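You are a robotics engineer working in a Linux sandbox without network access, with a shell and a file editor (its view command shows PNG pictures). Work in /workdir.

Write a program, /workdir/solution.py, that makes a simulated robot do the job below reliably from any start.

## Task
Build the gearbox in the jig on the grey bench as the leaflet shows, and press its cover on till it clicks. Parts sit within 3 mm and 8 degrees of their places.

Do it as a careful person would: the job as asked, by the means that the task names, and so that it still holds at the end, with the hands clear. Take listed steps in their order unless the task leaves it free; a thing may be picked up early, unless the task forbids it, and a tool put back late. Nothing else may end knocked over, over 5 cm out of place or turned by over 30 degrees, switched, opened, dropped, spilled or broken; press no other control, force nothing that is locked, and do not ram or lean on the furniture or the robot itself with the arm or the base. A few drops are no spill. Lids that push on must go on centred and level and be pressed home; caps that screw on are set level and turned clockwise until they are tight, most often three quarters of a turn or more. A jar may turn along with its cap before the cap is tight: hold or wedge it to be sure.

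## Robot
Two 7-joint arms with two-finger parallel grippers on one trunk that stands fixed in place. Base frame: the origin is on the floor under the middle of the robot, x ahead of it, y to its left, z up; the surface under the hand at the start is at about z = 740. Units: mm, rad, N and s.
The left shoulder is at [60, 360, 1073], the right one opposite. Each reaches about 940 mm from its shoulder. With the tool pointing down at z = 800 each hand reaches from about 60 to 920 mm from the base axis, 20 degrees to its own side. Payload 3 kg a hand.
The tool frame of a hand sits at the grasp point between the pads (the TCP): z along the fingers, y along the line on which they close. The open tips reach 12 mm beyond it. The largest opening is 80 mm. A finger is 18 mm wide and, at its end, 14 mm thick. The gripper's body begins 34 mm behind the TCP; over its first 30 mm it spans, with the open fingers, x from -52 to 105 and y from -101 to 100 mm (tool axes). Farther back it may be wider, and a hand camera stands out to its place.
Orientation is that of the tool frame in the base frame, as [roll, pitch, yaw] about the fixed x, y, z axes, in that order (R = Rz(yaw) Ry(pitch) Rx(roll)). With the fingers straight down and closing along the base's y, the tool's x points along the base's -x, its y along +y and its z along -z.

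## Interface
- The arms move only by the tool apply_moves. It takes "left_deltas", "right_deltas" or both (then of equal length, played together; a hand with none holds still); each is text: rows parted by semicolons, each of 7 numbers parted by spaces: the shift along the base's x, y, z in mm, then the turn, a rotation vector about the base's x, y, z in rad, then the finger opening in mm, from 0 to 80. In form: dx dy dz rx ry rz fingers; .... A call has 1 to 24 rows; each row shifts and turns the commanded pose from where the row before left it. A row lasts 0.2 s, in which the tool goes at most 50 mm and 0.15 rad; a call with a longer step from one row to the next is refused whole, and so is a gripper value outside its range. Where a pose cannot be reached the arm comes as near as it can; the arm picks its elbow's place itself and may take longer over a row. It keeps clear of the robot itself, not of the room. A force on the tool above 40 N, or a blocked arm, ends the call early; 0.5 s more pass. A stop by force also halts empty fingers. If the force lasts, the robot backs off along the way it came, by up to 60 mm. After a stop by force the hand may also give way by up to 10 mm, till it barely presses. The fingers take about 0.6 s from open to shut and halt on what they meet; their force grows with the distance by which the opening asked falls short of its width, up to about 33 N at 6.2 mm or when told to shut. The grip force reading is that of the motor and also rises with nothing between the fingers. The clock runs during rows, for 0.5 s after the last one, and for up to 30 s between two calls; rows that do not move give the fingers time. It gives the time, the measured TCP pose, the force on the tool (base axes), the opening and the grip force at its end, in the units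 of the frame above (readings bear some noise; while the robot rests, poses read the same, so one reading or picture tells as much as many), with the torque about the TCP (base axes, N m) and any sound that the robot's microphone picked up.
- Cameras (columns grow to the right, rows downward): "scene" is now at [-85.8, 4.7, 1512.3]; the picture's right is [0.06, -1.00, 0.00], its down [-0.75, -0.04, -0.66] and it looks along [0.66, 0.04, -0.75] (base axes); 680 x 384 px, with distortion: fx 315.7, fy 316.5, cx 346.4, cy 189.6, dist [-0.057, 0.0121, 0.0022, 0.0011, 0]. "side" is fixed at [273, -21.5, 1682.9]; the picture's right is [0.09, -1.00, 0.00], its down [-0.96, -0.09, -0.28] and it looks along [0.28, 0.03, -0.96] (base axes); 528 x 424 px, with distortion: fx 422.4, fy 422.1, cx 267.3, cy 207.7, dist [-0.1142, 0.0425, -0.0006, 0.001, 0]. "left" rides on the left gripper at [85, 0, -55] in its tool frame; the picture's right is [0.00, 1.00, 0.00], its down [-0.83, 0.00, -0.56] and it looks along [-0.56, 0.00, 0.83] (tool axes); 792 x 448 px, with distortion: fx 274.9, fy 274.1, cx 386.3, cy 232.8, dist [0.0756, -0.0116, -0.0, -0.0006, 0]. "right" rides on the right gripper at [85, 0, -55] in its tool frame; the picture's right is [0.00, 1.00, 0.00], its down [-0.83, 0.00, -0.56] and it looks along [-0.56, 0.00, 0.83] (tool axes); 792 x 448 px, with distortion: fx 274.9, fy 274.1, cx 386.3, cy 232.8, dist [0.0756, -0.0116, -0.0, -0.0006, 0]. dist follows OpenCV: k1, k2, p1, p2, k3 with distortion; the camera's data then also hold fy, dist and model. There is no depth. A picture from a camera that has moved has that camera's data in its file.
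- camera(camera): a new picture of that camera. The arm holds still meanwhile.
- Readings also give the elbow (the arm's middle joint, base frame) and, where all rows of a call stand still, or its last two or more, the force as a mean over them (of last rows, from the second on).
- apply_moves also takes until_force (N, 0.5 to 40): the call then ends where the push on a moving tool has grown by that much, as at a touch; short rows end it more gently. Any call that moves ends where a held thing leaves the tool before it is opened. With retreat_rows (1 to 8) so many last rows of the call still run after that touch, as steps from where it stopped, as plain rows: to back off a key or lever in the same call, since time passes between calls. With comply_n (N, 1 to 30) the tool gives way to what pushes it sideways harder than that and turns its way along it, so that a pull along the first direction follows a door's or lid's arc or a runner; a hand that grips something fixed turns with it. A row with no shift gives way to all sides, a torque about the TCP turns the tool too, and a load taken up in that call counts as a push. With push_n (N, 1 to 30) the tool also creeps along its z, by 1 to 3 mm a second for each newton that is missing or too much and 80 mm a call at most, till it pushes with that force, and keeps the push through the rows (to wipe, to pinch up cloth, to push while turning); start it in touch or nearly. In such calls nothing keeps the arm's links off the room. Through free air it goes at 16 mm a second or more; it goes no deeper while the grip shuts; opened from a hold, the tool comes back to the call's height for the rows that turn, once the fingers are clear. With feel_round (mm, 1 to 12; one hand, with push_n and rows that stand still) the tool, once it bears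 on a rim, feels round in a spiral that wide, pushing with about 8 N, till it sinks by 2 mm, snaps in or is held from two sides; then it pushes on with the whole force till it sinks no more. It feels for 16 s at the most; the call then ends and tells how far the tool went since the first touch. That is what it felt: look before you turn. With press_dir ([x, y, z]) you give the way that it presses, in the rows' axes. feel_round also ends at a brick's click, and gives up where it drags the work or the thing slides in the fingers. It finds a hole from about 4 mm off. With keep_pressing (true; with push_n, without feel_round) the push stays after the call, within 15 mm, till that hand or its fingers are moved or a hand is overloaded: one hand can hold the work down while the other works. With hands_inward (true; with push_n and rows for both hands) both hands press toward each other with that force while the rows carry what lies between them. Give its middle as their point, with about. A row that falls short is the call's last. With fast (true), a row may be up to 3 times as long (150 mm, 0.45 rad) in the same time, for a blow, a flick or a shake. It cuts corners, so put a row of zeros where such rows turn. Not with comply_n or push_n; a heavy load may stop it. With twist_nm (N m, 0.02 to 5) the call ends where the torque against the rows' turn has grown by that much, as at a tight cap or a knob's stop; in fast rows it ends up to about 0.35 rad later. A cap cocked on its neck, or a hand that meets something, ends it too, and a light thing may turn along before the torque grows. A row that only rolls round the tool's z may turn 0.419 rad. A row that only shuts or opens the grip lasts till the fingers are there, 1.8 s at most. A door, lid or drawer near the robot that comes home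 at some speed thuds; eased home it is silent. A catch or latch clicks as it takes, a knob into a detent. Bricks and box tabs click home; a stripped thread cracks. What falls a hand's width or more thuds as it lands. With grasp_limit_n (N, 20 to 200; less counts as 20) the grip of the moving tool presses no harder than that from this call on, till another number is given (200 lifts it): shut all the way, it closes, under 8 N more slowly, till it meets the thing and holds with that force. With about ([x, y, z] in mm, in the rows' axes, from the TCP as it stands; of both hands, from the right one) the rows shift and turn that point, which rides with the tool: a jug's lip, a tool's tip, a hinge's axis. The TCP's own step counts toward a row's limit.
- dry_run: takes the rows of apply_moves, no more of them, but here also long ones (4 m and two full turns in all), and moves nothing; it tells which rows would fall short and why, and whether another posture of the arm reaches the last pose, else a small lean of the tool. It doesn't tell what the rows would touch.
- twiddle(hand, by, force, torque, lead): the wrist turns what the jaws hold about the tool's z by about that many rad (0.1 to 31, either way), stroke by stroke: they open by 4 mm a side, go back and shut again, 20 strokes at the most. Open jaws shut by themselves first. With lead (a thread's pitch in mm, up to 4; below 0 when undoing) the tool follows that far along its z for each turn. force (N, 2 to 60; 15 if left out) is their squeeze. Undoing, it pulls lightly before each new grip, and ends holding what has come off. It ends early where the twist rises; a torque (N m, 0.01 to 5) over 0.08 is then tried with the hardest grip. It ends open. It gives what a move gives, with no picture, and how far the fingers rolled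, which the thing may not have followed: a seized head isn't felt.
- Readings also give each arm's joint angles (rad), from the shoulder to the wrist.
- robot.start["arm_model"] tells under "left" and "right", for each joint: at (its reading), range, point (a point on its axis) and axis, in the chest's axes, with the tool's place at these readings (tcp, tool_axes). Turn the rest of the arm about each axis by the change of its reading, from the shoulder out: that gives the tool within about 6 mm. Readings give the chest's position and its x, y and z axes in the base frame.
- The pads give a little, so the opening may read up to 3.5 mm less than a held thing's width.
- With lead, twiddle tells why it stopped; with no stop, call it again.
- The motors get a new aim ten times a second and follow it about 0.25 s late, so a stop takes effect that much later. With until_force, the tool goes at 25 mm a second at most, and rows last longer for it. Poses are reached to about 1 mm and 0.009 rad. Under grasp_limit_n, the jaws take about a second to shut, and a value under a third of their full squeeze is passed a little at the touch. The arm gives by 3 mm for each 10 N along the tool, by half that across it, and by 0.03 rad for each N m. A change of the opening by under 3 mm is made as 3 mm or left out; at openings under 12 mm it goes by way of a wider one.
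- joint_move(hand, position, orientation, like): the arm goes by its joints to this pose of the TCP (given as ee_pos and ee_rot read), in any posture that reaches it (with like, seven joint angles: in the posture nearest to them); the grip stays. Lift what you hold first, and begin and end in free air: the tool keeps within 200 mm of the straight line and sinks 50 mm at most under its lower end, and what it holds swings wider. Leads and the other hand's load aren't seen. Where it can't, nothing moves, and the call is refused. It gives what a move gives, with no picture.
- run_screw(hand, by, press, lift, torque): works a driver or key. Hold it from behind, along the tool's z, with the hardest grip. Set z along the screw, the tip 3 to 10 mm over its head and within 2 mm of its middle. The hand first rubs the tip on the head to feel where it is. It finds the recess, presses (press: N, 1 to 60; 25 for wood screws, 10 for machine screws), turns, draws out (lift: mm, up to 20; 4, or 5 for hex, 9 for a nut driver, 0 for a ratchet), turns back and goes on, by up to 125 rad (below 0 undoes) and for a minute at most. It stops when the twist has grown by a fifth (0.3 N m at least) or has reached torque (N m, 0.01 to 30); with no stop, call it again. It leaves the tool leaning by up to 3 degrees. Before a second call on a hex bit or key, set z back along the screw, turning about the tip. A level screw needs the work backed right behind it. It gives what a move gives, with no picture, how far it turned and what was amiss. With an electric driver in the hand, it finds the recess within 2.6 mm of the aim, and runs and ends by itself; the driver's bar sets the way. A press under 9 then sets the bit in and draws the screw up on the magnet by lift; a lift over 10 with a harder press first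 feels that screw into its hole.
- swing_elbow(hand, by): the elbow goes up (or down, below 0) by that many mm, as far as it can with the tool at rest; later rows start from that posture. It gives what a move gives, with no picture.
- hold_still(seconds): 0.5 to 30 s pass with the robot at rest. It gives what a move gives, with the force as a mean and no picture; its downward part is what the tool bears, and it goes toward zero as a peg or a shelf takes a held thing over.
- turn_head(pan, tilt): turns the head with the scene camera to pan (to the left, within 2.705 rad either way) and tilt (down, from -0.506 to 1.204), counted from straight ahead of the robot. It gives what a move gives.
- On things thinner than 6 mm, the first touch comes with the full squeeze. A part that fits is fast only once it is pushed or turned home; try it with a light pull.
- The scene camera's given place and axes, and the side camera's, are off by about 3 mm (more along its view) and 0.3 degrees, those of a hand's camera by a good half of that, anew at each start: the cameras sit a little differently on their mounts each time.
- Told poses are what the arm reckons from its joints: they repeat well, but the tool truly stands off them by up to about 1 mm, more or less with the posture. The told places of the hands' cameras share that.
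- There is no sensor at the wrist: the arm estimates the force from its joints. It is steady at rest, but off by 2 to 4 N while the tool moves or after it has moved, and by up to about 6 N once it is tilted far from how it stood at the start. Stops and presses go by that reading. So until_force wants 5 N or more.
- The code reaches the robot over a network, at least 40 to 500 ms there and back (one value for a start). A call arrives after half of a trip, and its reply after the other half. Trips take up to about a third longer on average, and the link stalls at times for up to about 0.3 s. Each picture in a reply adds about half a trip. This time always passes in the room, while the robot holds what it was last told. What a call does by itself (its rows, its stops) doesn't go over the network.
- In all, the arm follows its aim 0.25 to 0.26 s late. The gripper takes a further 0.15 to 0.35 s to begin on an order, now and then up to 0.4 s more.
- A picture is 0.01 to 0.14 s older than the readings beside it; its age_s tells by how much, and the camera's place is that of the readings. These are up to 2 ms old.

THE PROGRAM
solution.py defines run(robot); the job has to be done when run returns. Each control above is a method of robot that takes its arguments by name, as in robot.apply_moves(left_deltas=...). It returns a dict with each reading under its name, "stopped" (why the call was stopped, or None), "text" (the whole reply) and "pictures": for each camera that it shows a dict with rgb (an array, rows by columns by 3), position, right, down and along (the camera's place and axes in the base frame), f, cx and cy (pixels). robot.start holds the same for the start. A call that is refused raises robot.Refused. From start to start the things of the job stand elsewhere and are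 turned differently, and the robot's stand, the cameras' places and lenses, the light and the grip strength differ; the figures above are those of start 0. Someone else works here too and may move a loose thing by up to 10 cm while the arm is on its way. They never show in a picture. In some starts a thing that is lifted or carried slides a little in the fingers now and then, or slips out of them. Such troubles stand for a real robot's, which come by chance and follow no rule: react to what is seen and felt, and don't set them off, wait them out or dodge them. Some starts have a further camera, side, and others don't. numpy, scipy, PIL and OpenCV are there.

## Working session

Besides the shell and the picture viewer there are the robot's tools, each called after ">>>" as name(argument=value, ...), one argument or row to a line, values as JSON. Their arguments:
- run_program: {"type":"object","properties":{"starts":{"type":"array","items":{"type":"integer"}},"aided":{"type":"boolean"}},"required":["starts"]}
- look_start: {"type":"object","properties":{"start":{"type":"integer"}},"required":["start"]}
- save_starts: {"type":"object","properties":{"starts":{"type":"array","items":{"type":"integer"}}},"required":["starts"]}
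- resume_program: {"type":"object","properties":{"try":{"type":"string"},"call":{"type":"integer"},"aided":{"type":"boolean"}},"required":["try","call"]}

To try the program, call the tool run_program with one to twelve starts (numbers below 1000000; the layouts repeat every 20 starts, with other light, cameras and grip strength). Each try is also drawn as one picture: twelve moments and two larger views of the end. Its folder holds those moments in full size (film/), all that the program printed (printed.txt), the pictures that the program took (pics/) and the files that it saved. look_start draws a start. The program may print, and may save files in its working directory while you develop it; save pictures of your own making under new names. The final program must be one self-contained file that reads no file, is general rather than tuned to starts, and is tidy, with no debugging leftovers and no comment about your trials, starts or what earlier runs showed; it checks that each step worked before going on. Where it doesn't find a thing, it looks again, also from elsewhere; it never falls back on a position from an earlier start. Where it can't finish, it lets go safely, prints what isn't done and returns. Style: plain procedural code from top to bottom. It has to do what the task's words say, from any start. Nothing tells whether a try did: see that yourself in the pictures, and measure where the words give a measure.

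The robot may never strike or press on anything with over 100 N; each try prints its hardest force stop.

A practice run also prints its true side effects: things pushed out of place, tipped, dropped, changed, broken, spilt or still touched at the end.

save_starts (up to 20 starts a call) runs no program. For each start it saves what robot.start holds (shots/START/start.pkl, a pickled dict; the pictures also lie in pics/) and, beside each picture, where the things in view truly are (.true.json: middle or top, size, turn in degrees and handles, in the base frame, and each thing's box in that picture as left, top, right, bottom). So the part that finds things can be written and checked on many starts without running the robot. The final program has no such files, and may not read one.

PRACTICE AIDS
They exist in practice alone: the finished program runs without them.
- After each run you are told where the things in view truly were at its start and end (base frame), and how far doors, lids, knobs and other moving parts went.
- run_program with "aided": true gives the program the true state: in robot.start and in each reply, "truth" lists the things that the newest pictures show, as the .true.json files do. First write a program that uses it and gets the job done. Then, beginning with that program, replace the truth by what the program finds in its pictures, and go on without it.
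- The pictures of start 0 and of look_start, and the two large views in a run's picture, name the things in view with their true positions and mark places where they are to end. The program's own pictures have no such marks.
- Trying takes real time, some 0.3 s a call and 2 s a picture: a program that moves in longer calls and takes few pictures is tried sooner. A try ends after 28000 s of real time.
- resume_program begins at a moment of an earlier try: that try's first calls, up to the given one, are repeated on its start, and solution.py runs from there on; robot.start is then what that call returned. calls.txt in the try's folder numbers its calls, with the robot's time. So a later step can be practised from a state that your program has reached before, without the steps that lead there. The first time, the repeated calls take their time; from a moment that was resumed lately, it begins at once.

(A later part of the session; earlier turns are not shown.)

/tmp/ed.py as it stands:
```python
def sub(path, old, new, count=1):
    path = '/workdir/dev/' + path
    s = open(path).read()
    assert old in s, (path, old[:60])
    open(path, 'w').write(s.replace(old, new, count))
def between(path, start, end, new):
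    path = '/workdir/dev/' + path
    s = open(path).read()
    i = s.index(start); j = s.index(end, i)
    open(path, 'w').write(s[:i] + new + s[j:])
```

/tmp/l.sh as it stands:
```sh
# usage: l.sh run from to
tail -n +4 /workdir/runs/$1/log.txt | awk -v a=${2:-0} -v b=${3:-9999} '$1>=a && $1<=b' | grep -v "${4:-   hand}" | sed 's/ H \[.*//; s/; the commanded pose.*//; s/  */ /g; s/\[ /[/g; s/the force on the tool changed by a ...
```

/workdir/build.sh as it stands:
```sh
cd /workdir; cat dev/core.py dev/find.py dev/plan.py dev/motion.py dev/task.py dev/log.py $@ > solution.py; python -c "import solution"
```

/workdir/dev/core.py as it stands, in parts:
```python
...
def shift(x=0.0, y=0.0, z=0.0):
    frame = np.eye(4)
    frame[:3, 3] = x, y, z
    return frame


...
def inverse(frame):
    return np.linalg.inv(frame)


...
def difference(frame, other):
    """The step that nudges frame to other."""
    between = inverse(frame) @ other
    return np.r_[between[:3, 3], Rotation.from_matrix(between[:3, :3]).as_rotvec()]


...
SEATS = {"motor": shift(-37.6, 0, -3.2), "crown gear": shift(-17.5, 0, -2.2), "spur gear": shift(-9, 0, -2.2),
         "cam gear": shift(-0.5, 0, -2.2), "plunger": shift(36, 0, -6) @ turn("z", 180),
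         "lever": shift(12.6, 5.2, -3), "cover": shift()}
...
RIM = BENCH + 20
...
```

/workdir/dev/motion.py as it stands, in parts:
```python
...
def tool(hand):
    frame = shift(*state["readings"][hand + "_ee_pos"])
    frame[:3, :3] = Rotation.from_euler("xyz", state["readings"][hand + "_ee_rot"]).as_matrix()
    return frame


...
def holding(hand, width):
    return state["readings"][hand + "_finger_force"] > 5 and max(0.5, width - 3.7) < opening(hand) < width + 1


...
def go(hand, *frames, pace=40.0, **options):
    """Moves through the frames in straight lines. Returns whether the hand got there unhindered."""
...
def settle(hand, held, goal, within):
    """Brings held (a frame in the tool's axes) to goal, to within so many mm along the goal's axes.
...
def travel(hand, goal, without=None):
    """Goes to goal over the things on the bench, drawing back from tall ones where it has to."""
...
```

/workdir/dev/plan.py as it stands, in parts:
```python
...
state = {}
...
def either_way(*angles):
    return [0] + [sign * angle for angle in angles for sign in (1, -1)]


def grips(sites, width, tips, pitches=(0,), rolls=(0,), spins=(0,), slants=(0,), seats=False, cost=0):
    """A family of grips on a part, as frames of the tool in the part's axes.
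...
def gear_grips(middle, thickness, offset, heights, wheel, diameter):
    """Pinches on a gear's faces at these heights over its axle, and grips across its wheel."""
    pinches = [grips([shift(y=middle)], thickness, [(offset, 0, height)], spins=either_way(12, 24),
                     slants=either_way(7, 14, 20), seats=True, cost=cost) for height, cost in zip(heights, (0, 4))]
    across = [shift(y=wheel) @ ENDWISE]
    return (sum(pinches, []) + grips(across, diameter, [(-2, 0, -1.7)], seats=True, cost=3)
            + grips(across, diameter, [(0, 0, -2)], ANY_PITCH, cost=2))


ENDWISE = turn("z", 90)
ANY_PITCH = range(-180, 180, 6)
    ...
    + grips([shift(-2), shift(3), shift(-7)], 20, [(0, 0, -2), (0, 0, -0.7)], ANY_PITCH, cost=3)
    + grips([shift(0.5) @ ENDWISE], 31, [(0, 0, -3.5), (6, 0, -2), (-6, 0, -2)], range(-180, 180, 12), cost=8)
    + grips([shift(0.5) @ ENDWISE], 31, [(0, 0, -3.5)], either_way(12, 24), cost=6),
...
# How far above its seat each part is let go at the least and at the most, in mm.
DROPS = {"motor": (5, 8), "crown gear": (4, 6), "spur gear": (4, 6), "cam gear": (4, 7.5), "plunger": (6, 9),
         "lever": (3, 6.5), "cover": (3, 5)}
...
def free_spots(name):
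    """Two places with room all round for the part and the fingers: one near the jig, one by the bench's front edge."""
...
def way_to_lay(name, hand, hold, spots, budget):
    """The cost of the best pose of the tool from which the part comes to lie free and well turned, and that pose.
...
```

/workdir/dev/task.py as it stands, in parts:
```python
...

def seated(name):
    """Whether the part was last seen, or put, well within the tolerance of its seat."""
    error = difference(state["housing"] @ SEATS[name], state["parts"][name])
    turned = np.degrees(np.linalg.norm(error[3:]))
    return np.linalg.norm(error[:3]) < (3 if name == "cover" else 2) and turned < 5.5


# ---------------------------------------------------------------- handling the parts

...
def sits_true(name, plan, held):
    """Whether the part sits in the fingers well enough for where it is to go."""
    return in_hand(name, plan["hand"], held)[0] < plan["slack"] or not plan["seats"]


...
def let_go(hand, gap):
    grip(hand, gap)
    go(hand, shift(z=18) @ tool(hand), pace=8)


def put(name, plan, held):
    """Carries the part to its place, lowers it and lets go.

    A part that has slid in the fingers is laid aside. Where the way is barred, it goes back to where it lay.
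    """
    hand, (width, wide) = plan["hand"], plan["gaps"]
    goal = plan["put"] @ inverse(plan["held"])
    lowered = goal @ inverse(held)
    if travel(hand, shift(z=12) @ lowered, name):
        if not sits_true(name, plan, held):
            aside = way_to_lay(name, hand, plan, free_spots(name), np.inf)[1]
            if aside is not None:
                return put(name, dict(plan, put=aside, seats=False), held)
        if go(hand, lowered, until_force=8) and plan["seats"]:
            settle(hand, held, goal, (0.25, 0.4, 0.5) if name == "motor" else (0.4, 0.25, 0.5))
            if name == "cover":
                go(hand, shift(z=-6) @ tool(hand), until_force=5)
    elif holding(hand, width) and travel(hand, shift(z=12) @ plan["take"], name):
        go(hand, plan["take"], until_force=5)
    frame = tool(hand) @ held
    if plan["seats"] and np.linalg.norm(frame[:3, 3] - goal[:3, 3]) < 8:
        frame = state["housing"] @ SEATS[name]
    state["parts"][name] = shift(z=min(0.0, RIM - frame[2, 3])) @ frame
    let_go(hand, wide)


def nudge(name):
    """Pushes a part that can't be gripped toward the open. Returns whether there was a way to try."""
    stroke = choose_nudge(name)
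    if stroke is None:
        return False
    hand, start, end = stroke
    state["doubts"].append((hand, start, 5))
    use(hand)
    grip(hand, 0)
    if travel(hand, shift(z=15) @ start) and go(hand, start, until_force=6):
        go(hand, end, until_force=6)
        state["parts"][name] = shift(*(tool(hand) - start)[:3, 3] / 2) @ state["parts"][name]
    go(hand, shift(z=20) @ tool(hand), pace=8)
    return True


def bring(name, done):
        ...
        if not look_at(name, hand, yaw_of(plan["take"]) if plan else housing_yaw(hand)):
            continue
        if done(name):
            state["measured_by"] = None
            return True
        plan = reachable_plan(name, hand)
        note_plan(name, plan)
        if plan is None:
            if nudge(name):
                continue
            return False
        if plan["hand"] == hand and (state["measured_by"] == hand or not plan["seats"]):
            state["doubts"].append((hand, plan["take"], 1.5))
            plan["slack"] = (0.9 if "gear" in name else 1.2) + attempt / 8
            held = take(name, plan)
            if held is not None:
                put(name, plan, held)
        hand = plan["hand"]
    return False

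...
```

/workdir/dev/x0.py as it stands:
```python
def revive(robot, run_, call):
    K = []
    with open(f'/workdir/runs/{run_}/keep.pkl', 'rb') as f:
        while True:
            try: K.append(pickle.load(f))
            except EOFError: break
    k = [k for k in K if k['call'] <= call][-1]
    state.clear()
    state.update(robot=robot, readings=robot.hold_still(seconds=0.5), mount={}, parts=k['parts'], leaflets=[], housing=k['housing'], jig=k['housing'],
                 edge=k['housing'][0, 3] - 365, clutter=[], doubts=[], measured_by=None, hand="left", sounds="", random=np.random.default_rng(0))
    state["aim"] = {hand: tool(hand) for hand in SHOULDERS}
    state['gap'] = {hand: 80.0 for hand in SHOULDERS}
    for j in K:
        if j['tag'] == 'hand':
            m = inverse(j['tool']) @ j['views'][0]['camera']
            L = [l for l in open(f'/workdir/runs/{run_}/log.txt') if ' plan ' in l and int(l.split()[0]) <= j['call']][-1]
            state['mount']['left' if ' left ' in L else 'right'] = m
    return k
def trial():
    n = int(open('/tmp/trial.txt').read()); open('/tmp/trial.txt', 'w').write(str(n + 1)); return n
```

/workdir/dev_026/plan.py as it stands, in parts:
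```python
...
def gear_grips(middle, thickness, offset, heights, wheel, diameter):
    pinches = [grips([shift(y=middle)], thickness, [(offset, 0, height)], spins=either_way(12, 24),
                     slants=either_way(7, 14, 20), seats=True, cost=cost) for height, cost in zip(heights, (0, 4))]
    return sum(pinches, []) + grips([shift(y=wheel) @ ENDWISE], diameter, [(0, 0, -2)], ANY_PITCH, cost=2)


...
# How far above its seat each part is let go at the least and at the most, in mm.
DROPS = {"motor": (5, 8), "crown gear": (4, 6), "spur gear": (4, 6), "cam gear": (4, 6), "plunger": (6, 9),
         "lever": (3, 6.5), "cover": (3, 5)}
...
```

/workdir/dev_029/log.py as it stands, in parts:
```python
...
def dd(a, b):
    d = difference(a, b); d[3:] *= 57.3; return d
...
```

>>> resume_program(
  try="036_start56",
  call=261,
  aided=true,
)

```text
start 56: the program ran to its end; ended at 455 s after 0 calls; force stops 1, the hardest at 40 N; side effects: gb spur is still touched; picture: runs/038_start56/film.png
truly, at the start (base frame, mm): pinion motor middle [596.0, 63.0, 748.0], turned -36.0 degrees; yellow crown gear middle [761.0, 215.0, 745.0], turned 145.0 degrees; blue spur gear middle [675.0, 197.0, 760.0], turned -90.0 degrees; green cam gear middle [675.0, 113.0, 760.0], turned -90.0 degrees; white plunger middle [675.0, -160.0, 757.0], turned 90.0 degrees; black lever middle [792.0, 82.0, 747.0], turned -133.0 degrees; labelled cover middle [777.0, -62.0, 744.0], turned -91.0 degrees; pond disc middle [700.0, -405.0, 754.0], turned -90.0 degrees; orange fish middle [830.0, -360.0, 759.0], turned -140.0 degrees; open housing middle [715.0, -20.0, 754.0], turned -90.0 degrees; orange fish middle [830.0, -404.0, 759.0], turned -90.0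 degrees; orange fish middle [830.0, -448.0, 759.0], turned -40.0 degrees; purple fish middle [830.0, -492.0, 759.0], turned -115.0 degrees
truly, at the end (base frame, mm): pinion motor middle [715.0, 18.0, 757.0], turned -89.0 degrees; yellow crown gear middle [715.0, -2.0, 758.0], turned -90.0 degrees; blue spur gear middle [603.0, 187.0, 744.0], turned 42.0 degrees; green cam gear middle [675.0, 113.0, 760.0], turned -90.0 degrees; white plunger middle [675.0, -160.0, 757.0], turned 90.0 degrees; black lever middle [792.0, 82.0, 747.0], turned -133.0 degrees; labelled cover middle [828.0, 7.0, 744.0], turned -89.0 degrees; open housing middle [715.0, -20.0, 754.0], turned -90.0 degrees; gearbox leaflet middle [994.0, 50.0, 873.0], turned -99.0 degrees; game motor middle [666.0, -780.0, 748.0], turned -4.0 degrees; game tub middle [715.0, -619.0, 755.0], turned -90.0 degrees
{'stopped': 'stopped in row 2 (left hand): the force on the tool passed its limit at 40 N (the readings are from after the stop); the commanded pose is now the measured one', 'text': "t: 455.0\nleft_ee_pos: [598.6, 185.1, 761.4]\nleft_ee_rot: [-2.986, 0.002, 0.627]\nleft_wrist_force: [0.2, -0.3, 0.2]\nleft_mean force: [0.41, -1.34, -1.67]\nleft_moment: [0.06, 0.09, 0.02]\nleft_finger_gap: 0.0\nleft_finger_force: 26.3\nleft_joint angles: [0.047, 0.66, 0.274, 2.007, -0.431, 0.665, -1.874]\nleft_elbow: [314.9, 325.8, 1274.1]\nright_ee_pos: [330.6, -601.1, 948.7]\nright_ee_rot: [3.14, 0.004, -3.14]\nright_wrist_force: [1.8, 1.7, 2.3]\nright_mean force: [2.15, 2.03, 1.0]\nright_moment: [-0.24, 0.24, -0.1]\nright_finger_gap: 79.9\nright_finger_force: 0.0\nright_joint angles: [-0.145, -0.436, -0.641, 2.796, -0.38, 0.738, -0.454]\nright_elbow: [-20.1, -397.9, 1386.9]\nleft joints allow a turn about the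 tool's z of: [2.094, -4.887]\nchest position: [-0.1, -0.2, 1073.1]\nchest axes: [[1.0, 0.0, 0.0001], [0.0, 1.0, 0.0], [-0.0001, 0.0, 1.0]]\nhead pan, tilt: [-0.15, 0.798]\nstops so far: 1, the hardest at 40 N\nstopped in row 2 (left hand): the force on the tool passed its limit at 40 N (the readings are from after the stop); the commanded pose is now the measured one", 'left_ee_pos': [598.6, 185.1, 761.4], 'left_ee_rot': [-2.986, 0.002, 0.627], 'left_wrist_force': [0.2, -0.3, 0.2], 'left_mean force': [0.41, -1.34, -1.67], 'left_moment': [0.06, 0.09, 0.02], 'left_finger_gap': 0.0, 'left_finger_force': 26.3, 'left_joint angles': [0.047, 0.66, 0.274, 2.007, -0.431, 0.665, -1.874], 'left_elbow': [314.9, 325.8, 1274.1], "left joints allow a turn about the tool's z of": [2.094, -4.887], 'stopped in row 2 (left hand)': 'the force on the tool passed its limit at 40 N (the readings are from after the stop); the commanded pose is now the measured one'}
```

```bash
cd /workdir/runs; for f in 029*/log.txt 031*/log.txt 036*/log.txt; do echo ${f:9:2} $(grep " press " $f | sed 's/.*press//; s/None//' | tr -s ' ' | tr '\n' ';'); done; cat > /workdir/dev/x.py <<'E'
def run(robot):
    k = revive(robot, '036_start52', 70); hand = 'left'; name = 'motor'
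    state['gap'][hand] = 16.0
    held = inverse(k['tool']) @ k['frame']
    for u, v in [(0, 0), (0.5, 0), (-0.5, 0), (1, 0), (-1, 0), (1.5, 0), (-1.5, 0), (2, 0), (-2, 0), (0, 0), (0, .8), (0, -.8)]:
        goal = state['housing'] @ shift(u, v, 12.5) @ SEATS[name]
        go(hand, shift(z=1) @ tool(hand)); go(hand, goal @ inverse(held)); settle(hand, held, goal, (0.15, 0.2, 0.5))
        go(hand, shift(z=-10) @ tool(hand), until_force=5, pace=1.5)
        print(u, v, dd(state['housing'] @ SEATS[name], tool(hand) @ held), state['readings']['left_wrist_force'])
        go(hand, shift(z=7) @ tool(hand), pace=3)
E
cd /workdir; sh build.sh dev/x0.py dev/x.py
```

```text
40
41 5 9.5 [-0.6, 1.4, 2.3]; 15 9.2 [-2.6, -1.3, 15.9]; 25 7.7 snap [-7.8, -3.7, 24.8];
44
48 5 10.2 [-3.3, 0.0, 0.9]; 15 9.4 [-6.4, -2.1, 15.0]; 25 8.4 snap [-13.0, -4.8, 24.9];
42 5 9.6 [0.0, -0.2, 2.1]; 15 9.2 [-2.9, -2.9, 15.4]; 25 7.9 snap [-8.7, -5.4, 24.4];
43
45
46 5 9.5 [-0.3, -0.7, 0.4]; 15 8.9 [-4.7, -2.2, 16.1]; 25 7.9 snap [-8.4, -4.7, 24.7];
47 5 9.8 [1.0, -0.8, 1.7]; 15 9.4 [-3.3, -1.4, 14.1]; 25 7.8 snap [-8.9, -5.6, 25.2];
49 5 9.6 [-0.8, 0.2, 0.6]; 15 9.1 [-2.7, 0.7, 13.5]; 25 7.6 snap [-7.8, 4.2, 26.6];
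50 5 10.3 [0.3, -0.1, 1.5]; 15 9.7 [-3.0, -2.5, 15.0]; 25 8.6 snap [-11.2, -7.3, 25.0];
51
52
53
54 5 9.6 [-0.2, -1.2, -0.2]; 15 9.2 [-6.2, -3.5, 15.1]; 25 8.3 snap [-10.9, -7.6, 26.6];
55 5 9.8 [-0.2, -2.7, 0.0]; 15 9.1 [-2.3, -3.8, 14.6]; 25 8.1 snap [-7.9, -8.7, 25.1];
56
57 5 9.4 [-1.5, -0.3, 0.4]; 15 9.0 [-7.3, -3.1, 15.2]; 25 8.0 snap [-11.6, -5.9, 26.1];
58 5 9.7 [-0.7, -0.1, 1.4]; 15 9.2 [-5.3, -1.2, 14.1]; 25 8.0 snap [-10.5, -4.0, 25.4];
59 5 9.9 [-0.5, -1.4, 0.2]; 15 9.1 [-5.5, -4.4, 15.3]; 25 8.1 snap [-10.0, -7.7, 24.7];
```

>>> resume_program(
  try="036_start52",
  call=70,
  aided=true,
)

```text
start 52: the program ran to its end; ended at 280 s after 153 calls; force stops 0; side effects: gb motor is still touched; picture: runs/039_start52/film.png
truly, at the start (base frame, mm): pinion motor middle [715.0, 307.0, 748.0], turned -58.0 degrees; yellow crown gear middle [587.0, -59.0, 745.0], turned -1.0 degrees; blue spur gear middle [675.0, 247.0, 760.0], turned -90.0 degrees; green cam gear middle [675.0, 163.0, 760.0], turned -90.0 degrees; white plunger middle [675.0, -110.0, 757.0], turned 90.0 degrees; black lever middle [717.0, -75.0, 747.0], turned -14.0 degrees; labelled cover middle [775.0, -135.0, 754.0], turned -90.0 degrees; open housing middle [715.0, 30.0, 754.0], turned -90.0 degrees; pond disc middle [700.0, -355.0, 754.0], turned -90.0 degrees
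truly, at the end (base frame, mm): pinion motor middle [715.0, 67.0, 769.0], turned -90.0 degrees; yellow crown gear middle [587.0, -59.0, 745.0], turned -1.0 degrees; blue spur gear middle [675.0, 247.0, 760.0], turned -90.0 degrees; green cam gear middle [675.0, 163.0, 760.0], turned -90.0 degrees; white plunger middle [675.0, -110.0, 757.0], turned 90.0 degrees; black lever middle [717.0, -75.0, 747.0], turned -14.0 degrees; labelled cover middle [775.0, -135.0, 754.0], turned -90.0 degrees; open housing middle [715.0, 30.0, 754.0], turned -90.0 degrees; gearbox leaflet middle [953.0, 26.0, 873.0], turned -104.0 degrees; orange fish middle [830.0, -310.0, 759.0], turned -140.0 degrees; game motor middle [666.0, -730.0, 748.0], turned -4.0 degrees; pond disc middle [700.0, -355.0, 754.0], turned -90.0 degrees; game tub middle [715.0, -569.0, 755.0], turned -90.0 degrees; orange fish middle [830.0, -354.0, 759.0], turned -90.0 degrees
0 0 [-0.   0.8  4.7  0.1 -0.5  0.2] [-0.2, 0.3, 1.8]
0.5 0 [ 0.7  0.5  7.   0.1  0.  -0.4] [1.7, 0.8, 2.3]
-0.5 0 [-0.3  0.1  4.7 -0.3  0.1 -0.3] [-0.2, 0.3, 1.6]
1 0 [ 1.   0.5  7.3  0.3  0.3 -0.1] [-0.9, 0.0, 2.2]
-1 0 [-0.9  0.7 10.  -0.2  0.   0.2] [1.7, -0.3, 2.0]
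1.5 0 [ 1.6 -0.2  7.2  0.3  0.4  0.2] [2.1, 0.0, 2.3]
-1.5 0 [-1.2  0.8 10.1  0.1 -0.  -0. ] [0.6, 1.1, 0.2]
2 0 [ 2.2  0.6  7.1  0.4 -0.1 -0. ] [0.8, -0.9, 0.3]
-2 0 [-2.   0.  10.  -0.1  0.   0.5] [1.0, -0.8, 1.8]
0 0 [ 0.1 -0.2  4.6  0.1 -0.1  0.1] [1.9, -1.5, 2.5]
0 0.8 [ 0.2  1.3  4.8 -0.2  0.2 -0.2] [-0.3, -1.6, 0.6]
0 -0.8 [ 0.1 -0.2  4.6  0.  -0.3  0.1] [0.8, -0.4, 1.4]
```

```bash
cd /tmp; cat > e1.py <<'E'
from ed import *
between('task.py', 'def put(name', 'def nudge(', '''def feel_for_bay(hand, held, goal):
    """Feels the motor into its bay, which is barely longer. The end wall stops it higher up than the cradle does."""
    seat, along = state["housing"] @ SEATS["motor"], -0.1
    for _ in range(8):
        if not settle(hand, held, seat @ shift(along, 0, 11.5), (0.2, 0.4, 0.5)):
            return
        go(hand, shift(z=-7) @ state["aim"][hand], until_force=5, pace=1.5)
        height = difference(seat, tool(hand) @ held)[2]
        if height < 6.2:
            return
        along += 0.4 if height > 8.6 else -0.4
        go(hand, shift(z=11.5 - height) @ tool(hand), pace=4)


def lower_to_seat(name, hand, held, goal):
    if name == "motor":
        feel_for_bay(hand, held)
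    elif go(hand, goal @ inverse(held), until_force=8):
        settle(hand, held, goal, (0.4, 0.2, 0.5))
        if name == "cover":
            go(hand, shift(z=-6) @ tool(hand), until_force=5)


def put(name, plan, held):
    """Carries the part to its place, lowers it and lets go.

    A part that has slid in the fingers is laid aside. Where the way is barred, it goes back to where it lay.
    """
    hand, (width, wide) = plan["hand"], plan["gaps"]
    goal = plan["put"] @ inverse(plan["held"])
    if travel(hand, shift(z=12) @ goal @ inverse(held), name):
        if not sits_true(name, plan, held):
            aside = way_to_lay(name, hand, plan, free_spots(name), np.inf)[1]
            if aside is not None:
                return put(name, dict(plan, put=aside, seats=False), held)
        if plan["seats"]:
            lower_to_seat(name, hand, held, goal)
        else:
            go(hand, goal @ inverse(held), until_force=8)
    elif holding(hand, width) and travel(hand, shift(z=12) @ plan["take"], name):
        go(hand, plan["take"], until_force=5)
    frame = tool(hand) @ held
    if plan["seats"] and np.linalg.norm(frame[:3, 3] - goal[:3, 3]) < 8:
        frame = state["housing"] @ SEATS[name]
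    state["parts"][name] = shift(z=min(0.0, RIM - frame[2, 3])) @ frame
    let_go(hand, wide)


'''.replace('def feel_for_bay(hand, held, goal)', 'def feel_for_bay(hand, held)'))
between('task.py', 'def seated(name)', '# ---------------------------------------------------------------- handling', '''def seated(name, leniency=1.0):
    """Whether the part was last seen, or put, well within the tolerance of its seat."""
    error = difference(state["housing"] @ SEATS[name], state["parts"][name]) / leniency
    turned = np.degrees(np.linalg.norm(error[3:]))
    return np.linalg.norm(error[:3]) < (3 if name == "cover" else 2) and turned < (8 if name == "lever" else 5.5)


''')
sub('task.py', '''            if nudge(name):
                continue
            return False
''', '''            if done is seated and seated(name, 1.45):
                return True
            if nudge(name):
                continue
            return False
''')
sub('plan.py', '''    across = [shift(y=wheel) @ ENDWISE]
    return (sum(pinches, []) + grips(across, diameter, [(-2, 0, -1.7)], seats=True, cost=3)
            + grips(across, diameter, [(0, 0, -2)], ANY_PITCH, cost=2))
''', '''    return sum(pinches, []) + grips([shift(y=wheel) @ ENDWISE], diameter, [(0, 0, -2)], ANY_PITCH, cost=2)
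''')
sub('plan.py', '''    + grips([shift(0.5) @ ENDWISE], 31, [(0, 0, -3.5), (6''', '''    + grips([shift(-2)], 19, [(0, 0, 1.5), (0, 0, 3.5)], either_way(12, 24), either_way(6, 12, 20), cost=12)
    + grips([shift(0.5) @ ENDWISE], 31, [(0, 0, -3.5), (6''')
sub('plan.py', '"motor": (5, 8)', '"motor": (5, 6)')
sub('plan.py', '"cam gear": (4, 7.5)', '"cam gear": (4, 6)')
E
python e1.py; cd /workdir; sh build.sh; cat /tmp/p.py; OMP_NUM_THREADS=1 python /tmp/p.py 0 3 7 12 2>&1 | tail -40 | cut -c1-200
```

```text
import sys; sys.path.insert(0,'/workdir/dev')
from data import *
import time
exec(open('/workdir/dev/find.py').read())
exec(open('/workdir/dev/plan.py').read())
import os
def poses(s):
    f=f'/tmp/poses{s}.pkl'
    if not os.path.exists(f):
        V,T,S,C=load2(s); H=tframe(T,'housing'); P={}
        for n in MODELS:
            c=np.array(T[NAMES[n]]['centre'])
            r=find_part(n,C[n],c[:2],(75,75) if n=='cover' else (35,35),placed(KIT+WALLS,H))
            P[n]=r[0][0] if r[0][1]>.46 else tframe(T,n)
            if r[0][1]<.55: print('low',s,n,r[0][1])
        pickle.dump((H,leaf(T),P),open(f,'wb'))
    return pickle.load(open(f,'rb'))
def descr(F): 
    return 'yaw %d tilt %d/%d'%(heading(F[:3,1])-90,np.degrees(np.arcsin(F[2,0])),np.degrees(np.arcsin(F[2,1])))
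if __name__=='__main__':
  for s in map(int,sys.argv[1:]):
    H,L,P=poses(s)
    state['housing']=H
    state["edge"]=H[0,3]-368; state['doubts']=[]; state['clutter']=[]; state['leaflets']=placed(LEAFLET,L@shift(-3))+placed([block('',(315,900),(-120,135),(-20,16))],H)
    state['parts']={n:(f@spin([0,np.arctan2(f[2,0],f[2,2]),0]) if "gear" in n else f) for n,f in P.items()}
    out=[]; t0=time.time()
    for n in MODELS:
        p=choose(n,None,True)
        if p is None: out.append(f'\n    {n}: NONE')
        elif not p['seats'] or p['cost']>9: out.append(f"\n    {n}: {'seat' if p['seats'] else 'RELAY'} {p['cost']:.1f} {p['hand']} w{p['gaps']} take {descr(p['take'])} room {room(p['take'],p['gaps'],obstacles(n)):.1f} strain {strain(p['hand'],p['take']):.2f} put {p['put'][:3,3].round()} {descr(p['put'])}")
        state['parts'][n]=H@SEATS[n]
    print(s,round(time.time()-t0,1),''.join(out),flush=True)
0 0.9 
    cam gear: RELAY 18.7 left w(11.7, 17.7) take yaw -1 tilt 0/0 room 1.7 strain 0.00 put [491. -20. 757.] yaw 0 tilt 0/0
3 0.9 
    spur gear: seat 9.5 right w(2.3, 8.3) take yaw 89 tilt 0/0 room 0.5 strain 0.55 put [ 712. -116.  777.] yaw -270 tilt 0/0
    cam gear: RELAY 18.7 left w(11.7, 17.7) take yaw -1 tilt 0/0 room 1.4 strain 0.00 put [ 591. -120.  757.] yaw 0 tilt 0/0
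7 1.0 
    cam gear: RELAY 18.5 left w(11.7, 17.7) take yaw 0 tilt 0/0 room 1.5 strain 0.00 put [ 491. -120.  757.] yaw 0 tilt 0/0
12 1.0 
    cam gear: RELAY 18.4 left w(11.7, 17.7) take yaw 0 tilt 0/0 room 1.8 strain 0.00 put [591.  30. 757.] yaw 0 tilt 0/0
    lever: RELAY 18.0 right w(6.4, 12.4) take yaw -194 tilt -1/0 room 5.0 strain 0.00 put [597.  28. 761.] yaw -270 tilt -1/0
    cover: RELAY 20.2 right w(72.1, 78.1) take yaw 0 tilt -19/0 room 3.1 strain 0.00 put [543.  49. 757.] yaw 0 tilt -18/0
```

>>> run_program(
  starts=[52,53,56,43,45,51,44,40],
  aided=true,
)

```text
start 52: the program ran to its end; ended at 795 s after 578 calls; force stops 0; side effects: none; picture: runs/040_start52/film.png
truly, at the start (base frame, mm): pinion motor middle [715.0, 307.0, 748.0], turned -58.0 degrees; yellow crown gear middle [587.0, -59.0, 745.0], turned -1.0 degrees; blue spur gear middle [675.0, 247.0, 760.0], turned -90.0 degrees; green cam gear middle [675.0, 163.0, 760.0], turned -90.0 degrees; white plunger middle [675.0, -110.0, 757.0], turned 90.0 degrees; black lever middle [717.0, -75.0, 747.0], turned -14.0 degrees; labelled cover middle [775.0, -135.0, 754.0], turned -90.0 degrees; open housing middle [715.0, 30.0, 754.0], turned -90.0 degrees; pond disc middle [700.0, -355.0, 754.0], turned -90.0 degrees
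truly, at the end (base frame, mm): pinion motor middle [716.0, 68.0, 757.0], turned -90.0 degrees; yellow crown gear middle [715.0, 48.0, 758.0], turned -90.0 degrees; blue spur gear middle [716.0, 40.0, 758.0], turned -91.0 degrees; green cam gear middle [715.0, 31.0, 758.0], turned -89.0 degrees; white plunger middle [715.0, -6.0, 754.0], turned 90.0 degrees; black lever middle [721.0, 13.0, 757.0], turned -89.0 degrees; labelled cover middle [715.0, 30.0, 764.0], turned -90.0 degrees; game motor middle [666.0, -730.0, 748.0], turned -4.0 degrees; game tub middle [715.0, -569.0, 755.0], turned -90.0 degrees
The gearbox is built and its cover has clicked.

start 53: the program ran to its end; ended at 657 s after 508 calls; force stops 0; side effects: none; picture: runs/040_start53/film.png
truly, at the start (base frame, mm): pinion motor middle [678.0, 113.0, 748.0], turned 133.0 degrees; yellow crown gear middle [719.0, -94.0, 745.0], turned 68.0 degrees; blue spur gear middle [575.0, 197.0, 760.0], turned -90.0 degrees; green cam gear middle [575.0, 113.0, 760.0], turned -90.0 degrees; white plunger middle [575.0, -160.0, 757.0], turned 90.0 degrees; black lever middle [634.0, -180.0, 747.0], turned 36.0 degrees; labelled cover middle [675.0, -185.0, 754.0], turned -90.0 degrees; open housing middle [615.0, -20.0, 754.0], turned -90.0 degrees; pond disc middle [600.0, -405.0, 754.0], turned -90.0 degrees; orange fish middle [730.0, -360.0, 759.0], turned -140.0 degrees; orange fish middle [730.0, -404.0, 759.0], turned -90.0 degrees
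truly, at the end (base frame, mm): pinion motor middle [616.0, 18.0, 757.0], turned -90.0 degrees; yellow crown gear middle [615.0, -2.0, 758.0], turned -90.0 degrees; blue spur gear middle [616.0, -10.0, 758.0], turned -90.0 degrees; green cam gear middle [615.0, -19.0, 758.0], turned -90.0 degrees; white plunger middle [615.0, -56.0, 754.0], turned 90.0 degrees; black lever middle [621.0, -37.0, 757.0], turned -90.0 degrees; labelled cover middle [615.0, -19.0, 764.0], turned -90.0 degrees; game tub middle [615.0, -620.0, 755.0], turned -90.0 degrees; game motor middle [566.0, -781.0, 748.0], turned -4.0 degrees; pond disc middle [600.0, -405.0, 754.0], turned -90.0 degrees; purple fish middle [730.0, -580.0, 759.0], turned -15.0 degrees; purple fish middle [730.0, -536.0, 759.0], turned -65.0 degrees
The gearbox is built and its cover has clicked.

start 56: the program ran to its end; ended at 1203 s after 662 calls; force stops 0; side effects: none; picture: runs/040_start56/film.png
truly, at the start (base frame, mm): pinion motor middle [596.0, 63.0, 748.0], turned -36.0 degrees; yellow crown gear middle [761.0, 215.0, 745.0], turned 145.0 degrees; blue spur gear middle [675.0, 197.0, 760.0], turned -90.0 degrees; green cam gear middle [675.0, 113.0, 760.0], turned -90.0 degrees; white plunger middle [675.0, -160.0, 757.0], turned 90.0 degrees; black lever middle [792.0, 82.0, 747.0], turned -133.0 degrees; labelled cover middle [777.0, -62.0, 744.0], turned -91.0 degrees; pond disc middle [700.0, -405.0, 754.0], turned -90.0 degrees; orange fish middle [830.0, -360.0, 759.0], turned -140.0 degrees; open housing middle [715.0, -20.0, 754.0], turned -90.0 degrees; orange fish middle [830.0, -404.0, 759.0], turned -90.0 degrees; orange fish middle [830.0, -448.0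, 759.0], turned -40.0 degrees; purple fish middle [830.0, -492.0, 759.0], turned -115.0 degrees
truly, at the end (base frame, mm): pinion motor middle [714.0, 17.0, 757.0], turned -89.0 degrees; yellow crown gear middle [714.0, -2.0, 758.0], turned -90.0 degrees; blue spur gear middle [714.0, -11.0, 758.0], turned -90.0 degrees; green cam gear middle [714.0, -19.0, 758.0], turned 89.0 degrees; white plunger middle [714.0, -56.0, 754.0], turned 94.0 degrees; black lever middle [720.0, -38.0, 757.0], turned -89.0 degrees; labelled cover middle [850.0, -93.0, 744.0], turned -91.0 degrees; game motor middle [666.0, -780.0, 748.0], turned -4.0 degrees; game tub middle [715.0, -619.0, 755.0], turned -90.0 degrees
Not finished: the cover is not in its place.

start 43: the program ran to its end; ended at 625 s after 476 calls; force stops 0; side effects: none; picture: runs/040_start43/film.png
truly, at the start (base frame, mm): pinion motor middle [569.0, -111.0, 748.0], turned -70.0 degrees; yellow crown gear middle [655.0, -194.0, 745.0], turned 126.0 degrees; blue spur gear middle [675.0, 97.0, 760.0], turned -90.0 degrees; green cam gear middle [675.0, 13.0, 760.0], turned -90.0 degrees; white plunger middle [675.0, -260.0, 757.0], turned 90.0 degrees; black lever middle [700.0, -257.0, 748.0], turned -128.0 degrees; labelled cover middle [775.0, -324.0, 754.0], turned -92.0 degrees; pond disc middle [700.0, -505.0, 754.0], turned -90.0 degrees; orange fish middle [830.0, -460.0, 759.0], turned -140.0 degrees; orange fish middle [830.0, -504.0, 759.0], turned -90.0 degrees; orange fish middle [830.0, -548.0, 759.0], turned -40.0 degrees; purple fish middle [830.0, -592.0, 759.0], turned -115.0 degrees; open housing middle [715.0, -120.0, 754.0], turned -90.0 degrees
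truly, at the end (base frame, mm): pinion motor middle [715.0, -82.0, 757.0], turned -89.0 degrees; yellow crown gear middle [715.0, -102.0, 758.0], turned -91.0 degrees; blue spur gear middle [715.0, -111.0, 758.0], turned -89.0 degrees; green cam gear middle [715.0, -119.0, 758.0], turned -88.0 degrees; white plunger middle [715.0, -155.0, 754.0], turned 91.0 degrees; black lever middle [721.0, -137.0, 757.0], turned -90.0 degrees; labelled cover middle [715.0, -119.0, 764.0], turned -90.0 degrees; pond disc middle [700.0, -505.0, 754.0], turned -90.0 degrees
The gearbox is built and its cover has clicked.

start 45: the program ran to its end; ended at 1221 s after 769 calls; force stops 0; side effects: none; picture: runs/040_start45/film.png
truly, at the start (base frame, mm): pinion motor middle [494.0, 156.0, 748.0], turned 74.0 degrees; yellow crown gear middle [521.0, -63.0, 745.0], turned -56.0 degrees; blue spur gear middle [575.0, 197.0, 760.0], turned -90.0 degrees; green cam gear middle [575.0, 113.0, 760.0], turned -90.0 degrees; white plunger middle [575.0, -160.0, 757.0], turned 90.0 degrees; black lever middle [575.0, 44.0, 746.0], turned -133.0 degrees; labelled cover middle [631.0, -186.0, 744.0], turned -94.0 degrees; open housing middle [615.0, -20.0, 754.0], turned -90.0 degrees; pond disc middle [600.0, -405.0, 754.0], turned -90.0 degrees; orange fish middle [730.0, -360.0, 759.0], turned -140.0 degrees; orange fish middle [730.0, -404.0, 759.0], turned -90.0 degrees; orange fish middle [730.0, -448.0, 759.0], turned -40.0 degrees; gearbox leaflet middle [839.0, -17.0, 873.0], turned -94.0 degrees
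truly, at the end (base frame, mm): pinion motor middle [616.0, 18.0, 757.0], turned -90.0 degrees; yellow crown gear middle [615.0, -2.0, 758.0], turned -91.0 degrees; blue spur gear middle [615.0, -10.0, 758.0], turned -88.0 degrees; green cam gear middle [615.0, -19.0, 758.0], turned -90.0 degrees; white plunger middle [614.0, -56.0, 754.0], turned 91.0 degrees; black lever middle [620.0, -37.0, 757.0], turned -91.0 degrees; labelled cover middle [615.0, -19.0, 764.0], turned -89.0 degrees; game tub middle [615.0, -620.0, 755.0], turned -90.0 degrees; game motor middle [566.0, -781.0, 748.0], turned -4.0 degrees; pond disc middle [600.0, -405.0, 754.0], turned -90.0 degrees; purple fish middle [730.0, -580.0, 759.0], turned -15.0 degrees; purple fish middle [730.0, -536.0, 759.0], turned -65.0 degrees
The gearbox is built and its cover has clicked.

start 51: the program ran to its end; ended at 641 s after 526 calls; force stops 0; side effects: none; picture: runs/040_start51/film.png
truly, at the start (base frame, mm): pinion motor middle [700.0, 174.0, 748.0], turned -172.0 degrees; yellow crown gear middle [600.0, 126.0, 745.0], turned 139.0 degrees; blue spur gear middle [625.0, 247.0, 760.0], turned -90.0 degrees; green cam gear middle [625.0, 163.0, 760.0], turned -90.0 degrees; white plunger middle [625.0, -110.0, 757.0], turned 90.0 degrees; black lever middle [715.0, 5.0, 747.0], turned 1.0 degrees; labelled cover middle [673.0, -185.0, 744.0], turned -96.0 degrees; pond disc middle [650.0, -355.0, 754.0], turned -90.0 degrees; open housing middle [665.0, 30.0, 754.0], turned -90.0 degrees; orange fish middle [780.0, -310.0, 759.0], turned -140.0 degrees; orange fish middle [780.0, -354.0, 759.0], turned -90.0 degrees; orange fish middle [780.0, -398.0, 759.0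], turned -40.0 degrees; purple fish middle [780.0, -442.0, 759.0], turned -115.0 degrees; gearbox leaflet middle [896.0, 80.0, 873.0], turned -96.0 degrees
truly, at the end (base frame, mm): pinion motor middle [666.0, 68.0, 757.0], turned -90.0 degrees; yellow crown gear middle [665.0, 49.0, 758.0], turned -90.0 degrees; blue spur gear middle [666.0, 40.0, 758.0], turned -91.0 degrees; green cam gear middle [666.0, 31.0, 758.0], turned -91.0 degrees; white plunger middle [666.0, -5.0, 754.0], turned 90.0 degrees; black lever middle [671.0, 13.0, 757.0], turned -89.0 degrees; labelled cover middle [665.0, 31.0, 764.0], turned -90.0 degrees; game motor middle [616.0, -731.0, 748.0], turned -4.0 degrees; game tub middle [665.0, -570.0, 755.0], turned -90.0 degrees
The gearbox is built and its cover has clicked.

start 44: the program ran to its end; ended at 763 s after 560 calls; force stops 0; side effects: none; picture: runs/040_start44/film.png
truly, at the start (base frame, mm): pinion motor middle [583.0, 64.0, 748.0], turned 60.0 degrees; yellow crown gear middle [549.0, -114.0, 745.0], turned 71.0 degrees; blue spur gear middle [625.0, 247.0, 760.0], turned -90.0 degrees; green cam gear middle [625.0, 163.0, 760.0], turned -90.0 degrees; white plunger middle [625.0, -110.0, 757.0], turned 90.0 degrees; black lever middle [684.0, -160.0, 747.0], turned 144.0 degrees; labelled cover middle [745.0, -130.0, 750.0], turned -91.0 degrees; pond disc middle [650.0, -355.0, 754.0], turned -90.0 degrees; orange fish middle [780.0, -310.0, 759.0], turned -140.0 degrees; orange fish middle [780.0, -354.0, 759.0], turned -90.0 degrees; orange fish middle [780.0, -398.0, 759.0], turned -40.0 degrees; purple fish middle [780.0, -442.0, 759.0], turned -115.0 degrees; open housing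 middle [665.0, 30.0, 754.0], turned -90.0 degrees; purple fish middle [780.0, -486.0, 759.0], turned -65.0 degrees; purple fish middle [780.0, -530.0, 759.0], turned -15.0 degrees; gearbox leaflet middle [921.0, 17.0, 873.0], turned -102.0 degrees
truly, at the end (base frame, mm): pinion motor middle [665.0, 68.0, 757.0], turned -90.0 degrees; yellow crown gear middle [666.0, 49.0, 758.0], turned -90.0 degrees; blue spur gear middle [666.0, 40.0, 758.0], turned -91.0 degrees; green cam gear middle [666.0, 31.0, 758.0], turned -90.0 degrees; white plunger middle [666.0, -6.0, 754.0], turned 93.0 degrees; black lever middle [671.0, 13.0, 757.0], turned -89.0 degrees; labelled cover middle [665.0, 31.0, 764.0], turned -90.0 degrees; game motor middle [616.0, -731.0, 748.0], turned -4.0 degrees; game tub middle [665.0, -569.0, 755.0], turned -90.0 degrees
The gearbox is built and its cover has clicked.

start 40: the program ran to its end; ended at 1006 s after 565 calls; force stops 0; side effects: none; picture: runs/040_start40/film.png
truly, at the start (base frame, mm): pinion motor middle [470.0, 147.0, 748.0], turned 16.0 degrees; yellow crown gear middle [730.0, 85.0, 745.0], turned -7.0 degrees; blue spur gear middle [575.0, 197.0, 760.0], turned -90.0 degrees; green cam gear middle [575.0, 113.0, 760.0], turned -90.0 degrees; white plunger middle [575.0, -160.0, 757.0], turned 90.0 degrees; black lever middle [560.0, -256.0, 747.0], turned 7.0 degrees; labelled cover middle [715.0, -112.0, 744.0], turned -69.0 degrees; open housing middle [615.0, -20.0, 754.0], turned -90.0 degrees; orange fish middle [730.0, -360.0, 759.0], turned -140.0 degrees; pond disc middle [600.0, -405.0, 754.0], turned -90.0 degrees; orange fish middle [730.0, -404.0, 759.0], turned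 -90.0 degrees; orange fish middle [730.0, -448.0, 759.0], turned -40.0 degrees; purple fish middle [730.0, -492.0, 759.0], turned -115.0 degrees; gearbox leaflet middle [891.0, 45.0, 873.0], turned -83.0 degrees; purple fish middle [730.0, -536.0, 759.0], turned -65.0 degrees
truly, at the end (base frame, mm): pinion motor middle [615.0, 18.0, 757.0], turned -90.0 degrees; yellow crown gear middle [615.0, -2.0, 758.0], turned -90.0 degrees; green cam gear middle [615.0, -19.0, 758.0], turned -89.0 degrees; white plunger middle [615.0, -55.0, 754.0], turned 90.0 degrees; black lever middle [621.0, -37.0, 757.0], turned -90.0 degrees; labelled cover middle [615.0, -20.0, 764.0], turned -90.0 degrees; game tub middle [615.0, -620.0, 755.0], turned -90.0 degrees; game motor middle [566.0, -781.0, 748.0], turned -4.0 degrees; pond disc middle [600.0, -405.0, 754.0], turned -90.0 degrees; purple fish middle [730.0, -580.0, 759.0], turned -15.0 degrees; purple fish middle [730.0, -536.0, 759.0], turned -65.0 degrees
The gearbox is built and its cover has clicked.
```

```bash
cd /workdir; sh /tmp/l.sh 040_start56 480 999 xxx; for s in 52 53 56 43 45 51 44 40; do echo == $s; sh /tmp/l.sh 040_start$s | grep -v " look \| plan .* seat \| press \|snap\|touch" | cut -c1-110; done
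```

```text
 487 863 look lever left ['0.94'] at [794.6 84.4 749.8] moved [-0.4 -0.4 1.5 -4.4 3.6 0.2] T[0.5 0.5 0.1] y-133 t25
 489 863 plan lever left seat c8.6 (6.4, 12.4) take [789.3 81.2 760.5] y-136 p19 r6 put [719.9 -33.4 773.7] y-90 p-5 r0 drop 4.5
 492 871 hand [0. -0.2 3.2] [0.3 -0. 0.5] 0.93 gap 12.6 T[0.5 0.5 0.1] y-133 t25 
 498 880 hand [0.1 0.3 1.4] [-0.2 0.1 0.3] 0.72 gap 5.5 T[0.2 0.7 0.1] y-134 t24 
 501 886 hand [-0. 0.3 1.9] [-0.2 0. 0.5] 0.97 gap 5.5 T[0.8 0.5 -0.5] y-90 t2 Hagain [-0.1 -0.3 -0.2] 0.70
 517 910 look lever left ['0.81', '0.78'] SEAT [-0.2 -0.1 1. 5. 1.5 2.2] T[0.6 -0.6 -0.3] y-89 t0
 524 934 look motor left ['0.95'] SEAT [0.3 -0.3 -0.3 0.7 0.2 0.9] T[0.3 0.2 0.2] y-89 t0
 531 945 look crown gear left ['0.86'] SEAT [-0.2 -0.5 0.5 -1.5 -0.2 -0.9] T[0.5 0.2 -0.5] y-90 t22
 538 956 look spur gear left ['0.97'] SEAT [0.3 -0. 0.3 0.2 -0.2 -0.6] T[-0. 0.4 -0.3] y-90 t22
 545 967 look cam gear left ['1.03'] SEAT [-0. -0.8 -0. -0.5 -0.1 -2. ] T[0.7 0.6 0.5] y89 t112
 552 979 look plunger left ['0.88'] SEAT [-0.1 0.3 1.2 -0.3 -1. 5.1] T[-0.3 0. -0.9] y94 t0
 559 991 look lever left ['0.78', '0.73'] SEAT [0.1 -0.1 0.9 5.5 2. 2. ] T[0.4 -0.5 0. ] y-89 t0
 576 1034 look cover right ['0.05', '0.99'] at [849.8 -94.1 739.5] moved [29.9 74.1 -0.2 0.1 0.3 0.2] T[0.2 1.1 -0.2] y-91 t0
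 577 1039 .. look_at ['cover', 'right'] False
 626 1134 .. look_at ['cover', 'right', 0] False
 659 1188 look cover right ['0.74', '0.99', '0.59'] at [849.1 -93.8 739.9] moved [20.5 11.8 -4.7 0.4 -9.4 -23.5] T[0.9 0.8 -0.6] y-91 t0
 660 1196 .. look_at ['cover', 'right', 0] False
 660 1196 .. search ['cover'] False
 662 1202 end 1620
== 52
 39 42 ready [] 3
 61 107 .. take ['motor'] None
 70 115 .. look_at ['motor', 'left'] False
 101 158 .. search ['motor'] True
 271 351 plan cam gear left RELAY c17.4 (11.7, 17.7) take [669.1 163.6 770.6] y0 p0 r0 put [595.7 30. 756.7] y
 496 690 plan cover right RELAY c19.2 (72.1, 78.1) take [791.2 -116.1 767.9] y0 p-18 r0 put [537.9 48.8 757.5]
 578 795 end 1489
== 53
 39 43 ready [] 4
 125 184 plan crown gear right RELAY c17.0 (13.8, 19.8) take [715.5 -92.3 757.6] y-17 p4 r0 put [512.3 -20. 75
 244 327 plan cam gear left RELAY c17.3 (11.7, 17.7) take [568.6 112.9 770.6] y0 p0 r0 put [497.7 -20. 756.7] 
 508 657 end 1345
== 56
 39 58 ready [] 5
 69 141 !!  {} stopped in row 9 (left hand): the held thing left the tool
 69 144 .. travel ['left', 'motor'] False
 80 159 .. look_at ['motor', 'left'] False
 111 219 .. search ['motor'] True
 122 240 plan motor left RELAY c82.2 (20, 26) take [641.7 19.3 757.8] y-70 p24 r0 put [402.6 -20. 759.7] y0 p-
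 148 292 plan motor left RELAY c25.2 (20, 26) take [416.8 -19.9 766.9] y-179 p-30 r0 put [592.6 -29.2 758.5] y
 323 574 plan cam gear left RELAY c17.4 (11.7, 17.7) take [668.6 113. 770.5] y0 p0 r0 put [591.7 -20. 756.7] y
 345 607 !!  {} stopped in row 7 (left hand): the held thing left the tool
 345 609 .. travel ['left', 'cam gear'] False
 371 660 NO PLAN cam gear
 377 678 .. nudge ['cam gear'] True
 577 1039 .. look_at ['cover', 'right'] False
 626 1134 .. look_at ['cover', 'right', 0] False
 660 1196 .. look_at ['cover', 'right', 0] False
 660 1196 .. search ['cover'] False
 662 1202 end 1620
== 43
 39 43 ready [] 2
 215 276 plan cam gear right RELAY c17.4 (11.7, 17.7) take [669. 13.1 770.4] y0 p0 r0 put [591.7 -120. 756.7] 
 476 625 end 1193
== 45
 39 49 ready ['lever'] 4
 213 308 plan cam gear left RELAY c17.4 (11.7, 17.7) take [568.4 113.2 770.3] y0 p0 r0 put [491.7 -20. 756.7] 
 269 378 !!  {} stopped in row 4 (left hand): the held thing left the tool
 269 379 .. travel ['left', 'cam gear'] False
 280 391 .. look_at ['cam gear', 'left'] False
 310 436 .. search ['cam gear'] True
 317 447 NO PLAN cam gear
 323 471 .. nudge ['cam gear'] True
 382 548 !!  {} stopped in row 2 (right hand): the held thing left the tool
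 382 549 .. settle ['right'] False
 447 638 .. look_at ['lever', 'left'] False
 478 710 .. look_at ['lever', 'left', 0] False
 485 720 .. search ['lever'] True
 496 731 plan lever left RELAY c23.2 (28.6, 34.6) take [572.6 42.1 761.5] y-19 p26 r4 put [484.8 -27.2 756.2] 
 517 782 .. take ['lever'] None
 529 799 plan lever left RELAY c24.0 (28.6, 34.6) take [571.9 43.6 760.6] y162 p-25 r-4 put [484.5 -27.2 755.7
 538 828 .. take ['lever'] None
 551 849 plan lever right RELAY c23.3 (28.6, 34.6) take [574.3 45.2 761.9] y-18 p28 r2 put [484.8 -27.2 756.2]
 559 880 .. take ['lever'] None
 578 921 plan lever right RELAY c68.3 (13, 19) take [527.5 60.2 754.2] y-163 p-2 r0 put [495.1 -13. 754.1] y90
 606 966 plan lever right RELAY c46.8 (28.6, 34.6) take [503.3 -25.3 756.9] y25 p45 r1 put [299.8 -25.2 755.9]
 769 1221 end 1895
== 51
 39 42 ready [] 2
 211 284 plan cam gear left RELAY c17.3 (11.7, 17.7) take [618.8 163.1 770.5] y0 p0 r0 put [547.7 30. 756.7] y
 394 482 .. settle ['left'] False
 472 576 .. settle ['right'] False
 473 577 .. take ['cover'] None
 477 581 .. travel ['right'] False
 526 641 end 1132
== 44
 39 47 ready [] 3
 107 171 plan crown gear left RELAY c17.0 (13.8, 19.8) take [543.9 -112.8 756.9] y166 p2 r0 put [559.3 30.1 75
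 234 328 plan cam gear left RELAY c17.4 (11.7, 17.7) take [618.8 162.9 770.1] y0 p0 r0 put [543.7 30. 756.7] y
 292 411 !!  {} stopped in row 2 (left hand): the held thing left the tool
 292 412 .. settle ['left'] False
 477 658 plan cover right RELAY c23.2 (72.1, 78.1) take [763.1 -111.3 756.9] y-1 p-5 r0 put [494.2 48.9 759.3]
 560 763 end 1297
== 40
 39 61 ready [] 3
 201 350 plan cam gear left RELAY c17.4 (11.7, 17.7) take [568.7 112.9 770.3] y0 p0 r0 put [489.7 -20. 756.7] 
 248 426 !!  {} stopped in row 8 (left hand): the held thing left the tool
 248 428 .. travel ['left', 'cam gear'] False
 287 484 !!  {} stopped in row 1 (left hand): the held thing left the tool
 287 485 .. travel ['left', 'plunger'] False
 315 544 plan plunger right RELAY c30.4 (30, 36) take [623.8 -164.8 756.6] y26 p-23 r0 put [485.4 -20. 755.8] 
 358 619 !!  {} stopped in row 2 (right hand): the held thing left the tool
 360 625 .. take ['plunger'] None
 565 1006 end 1542
```

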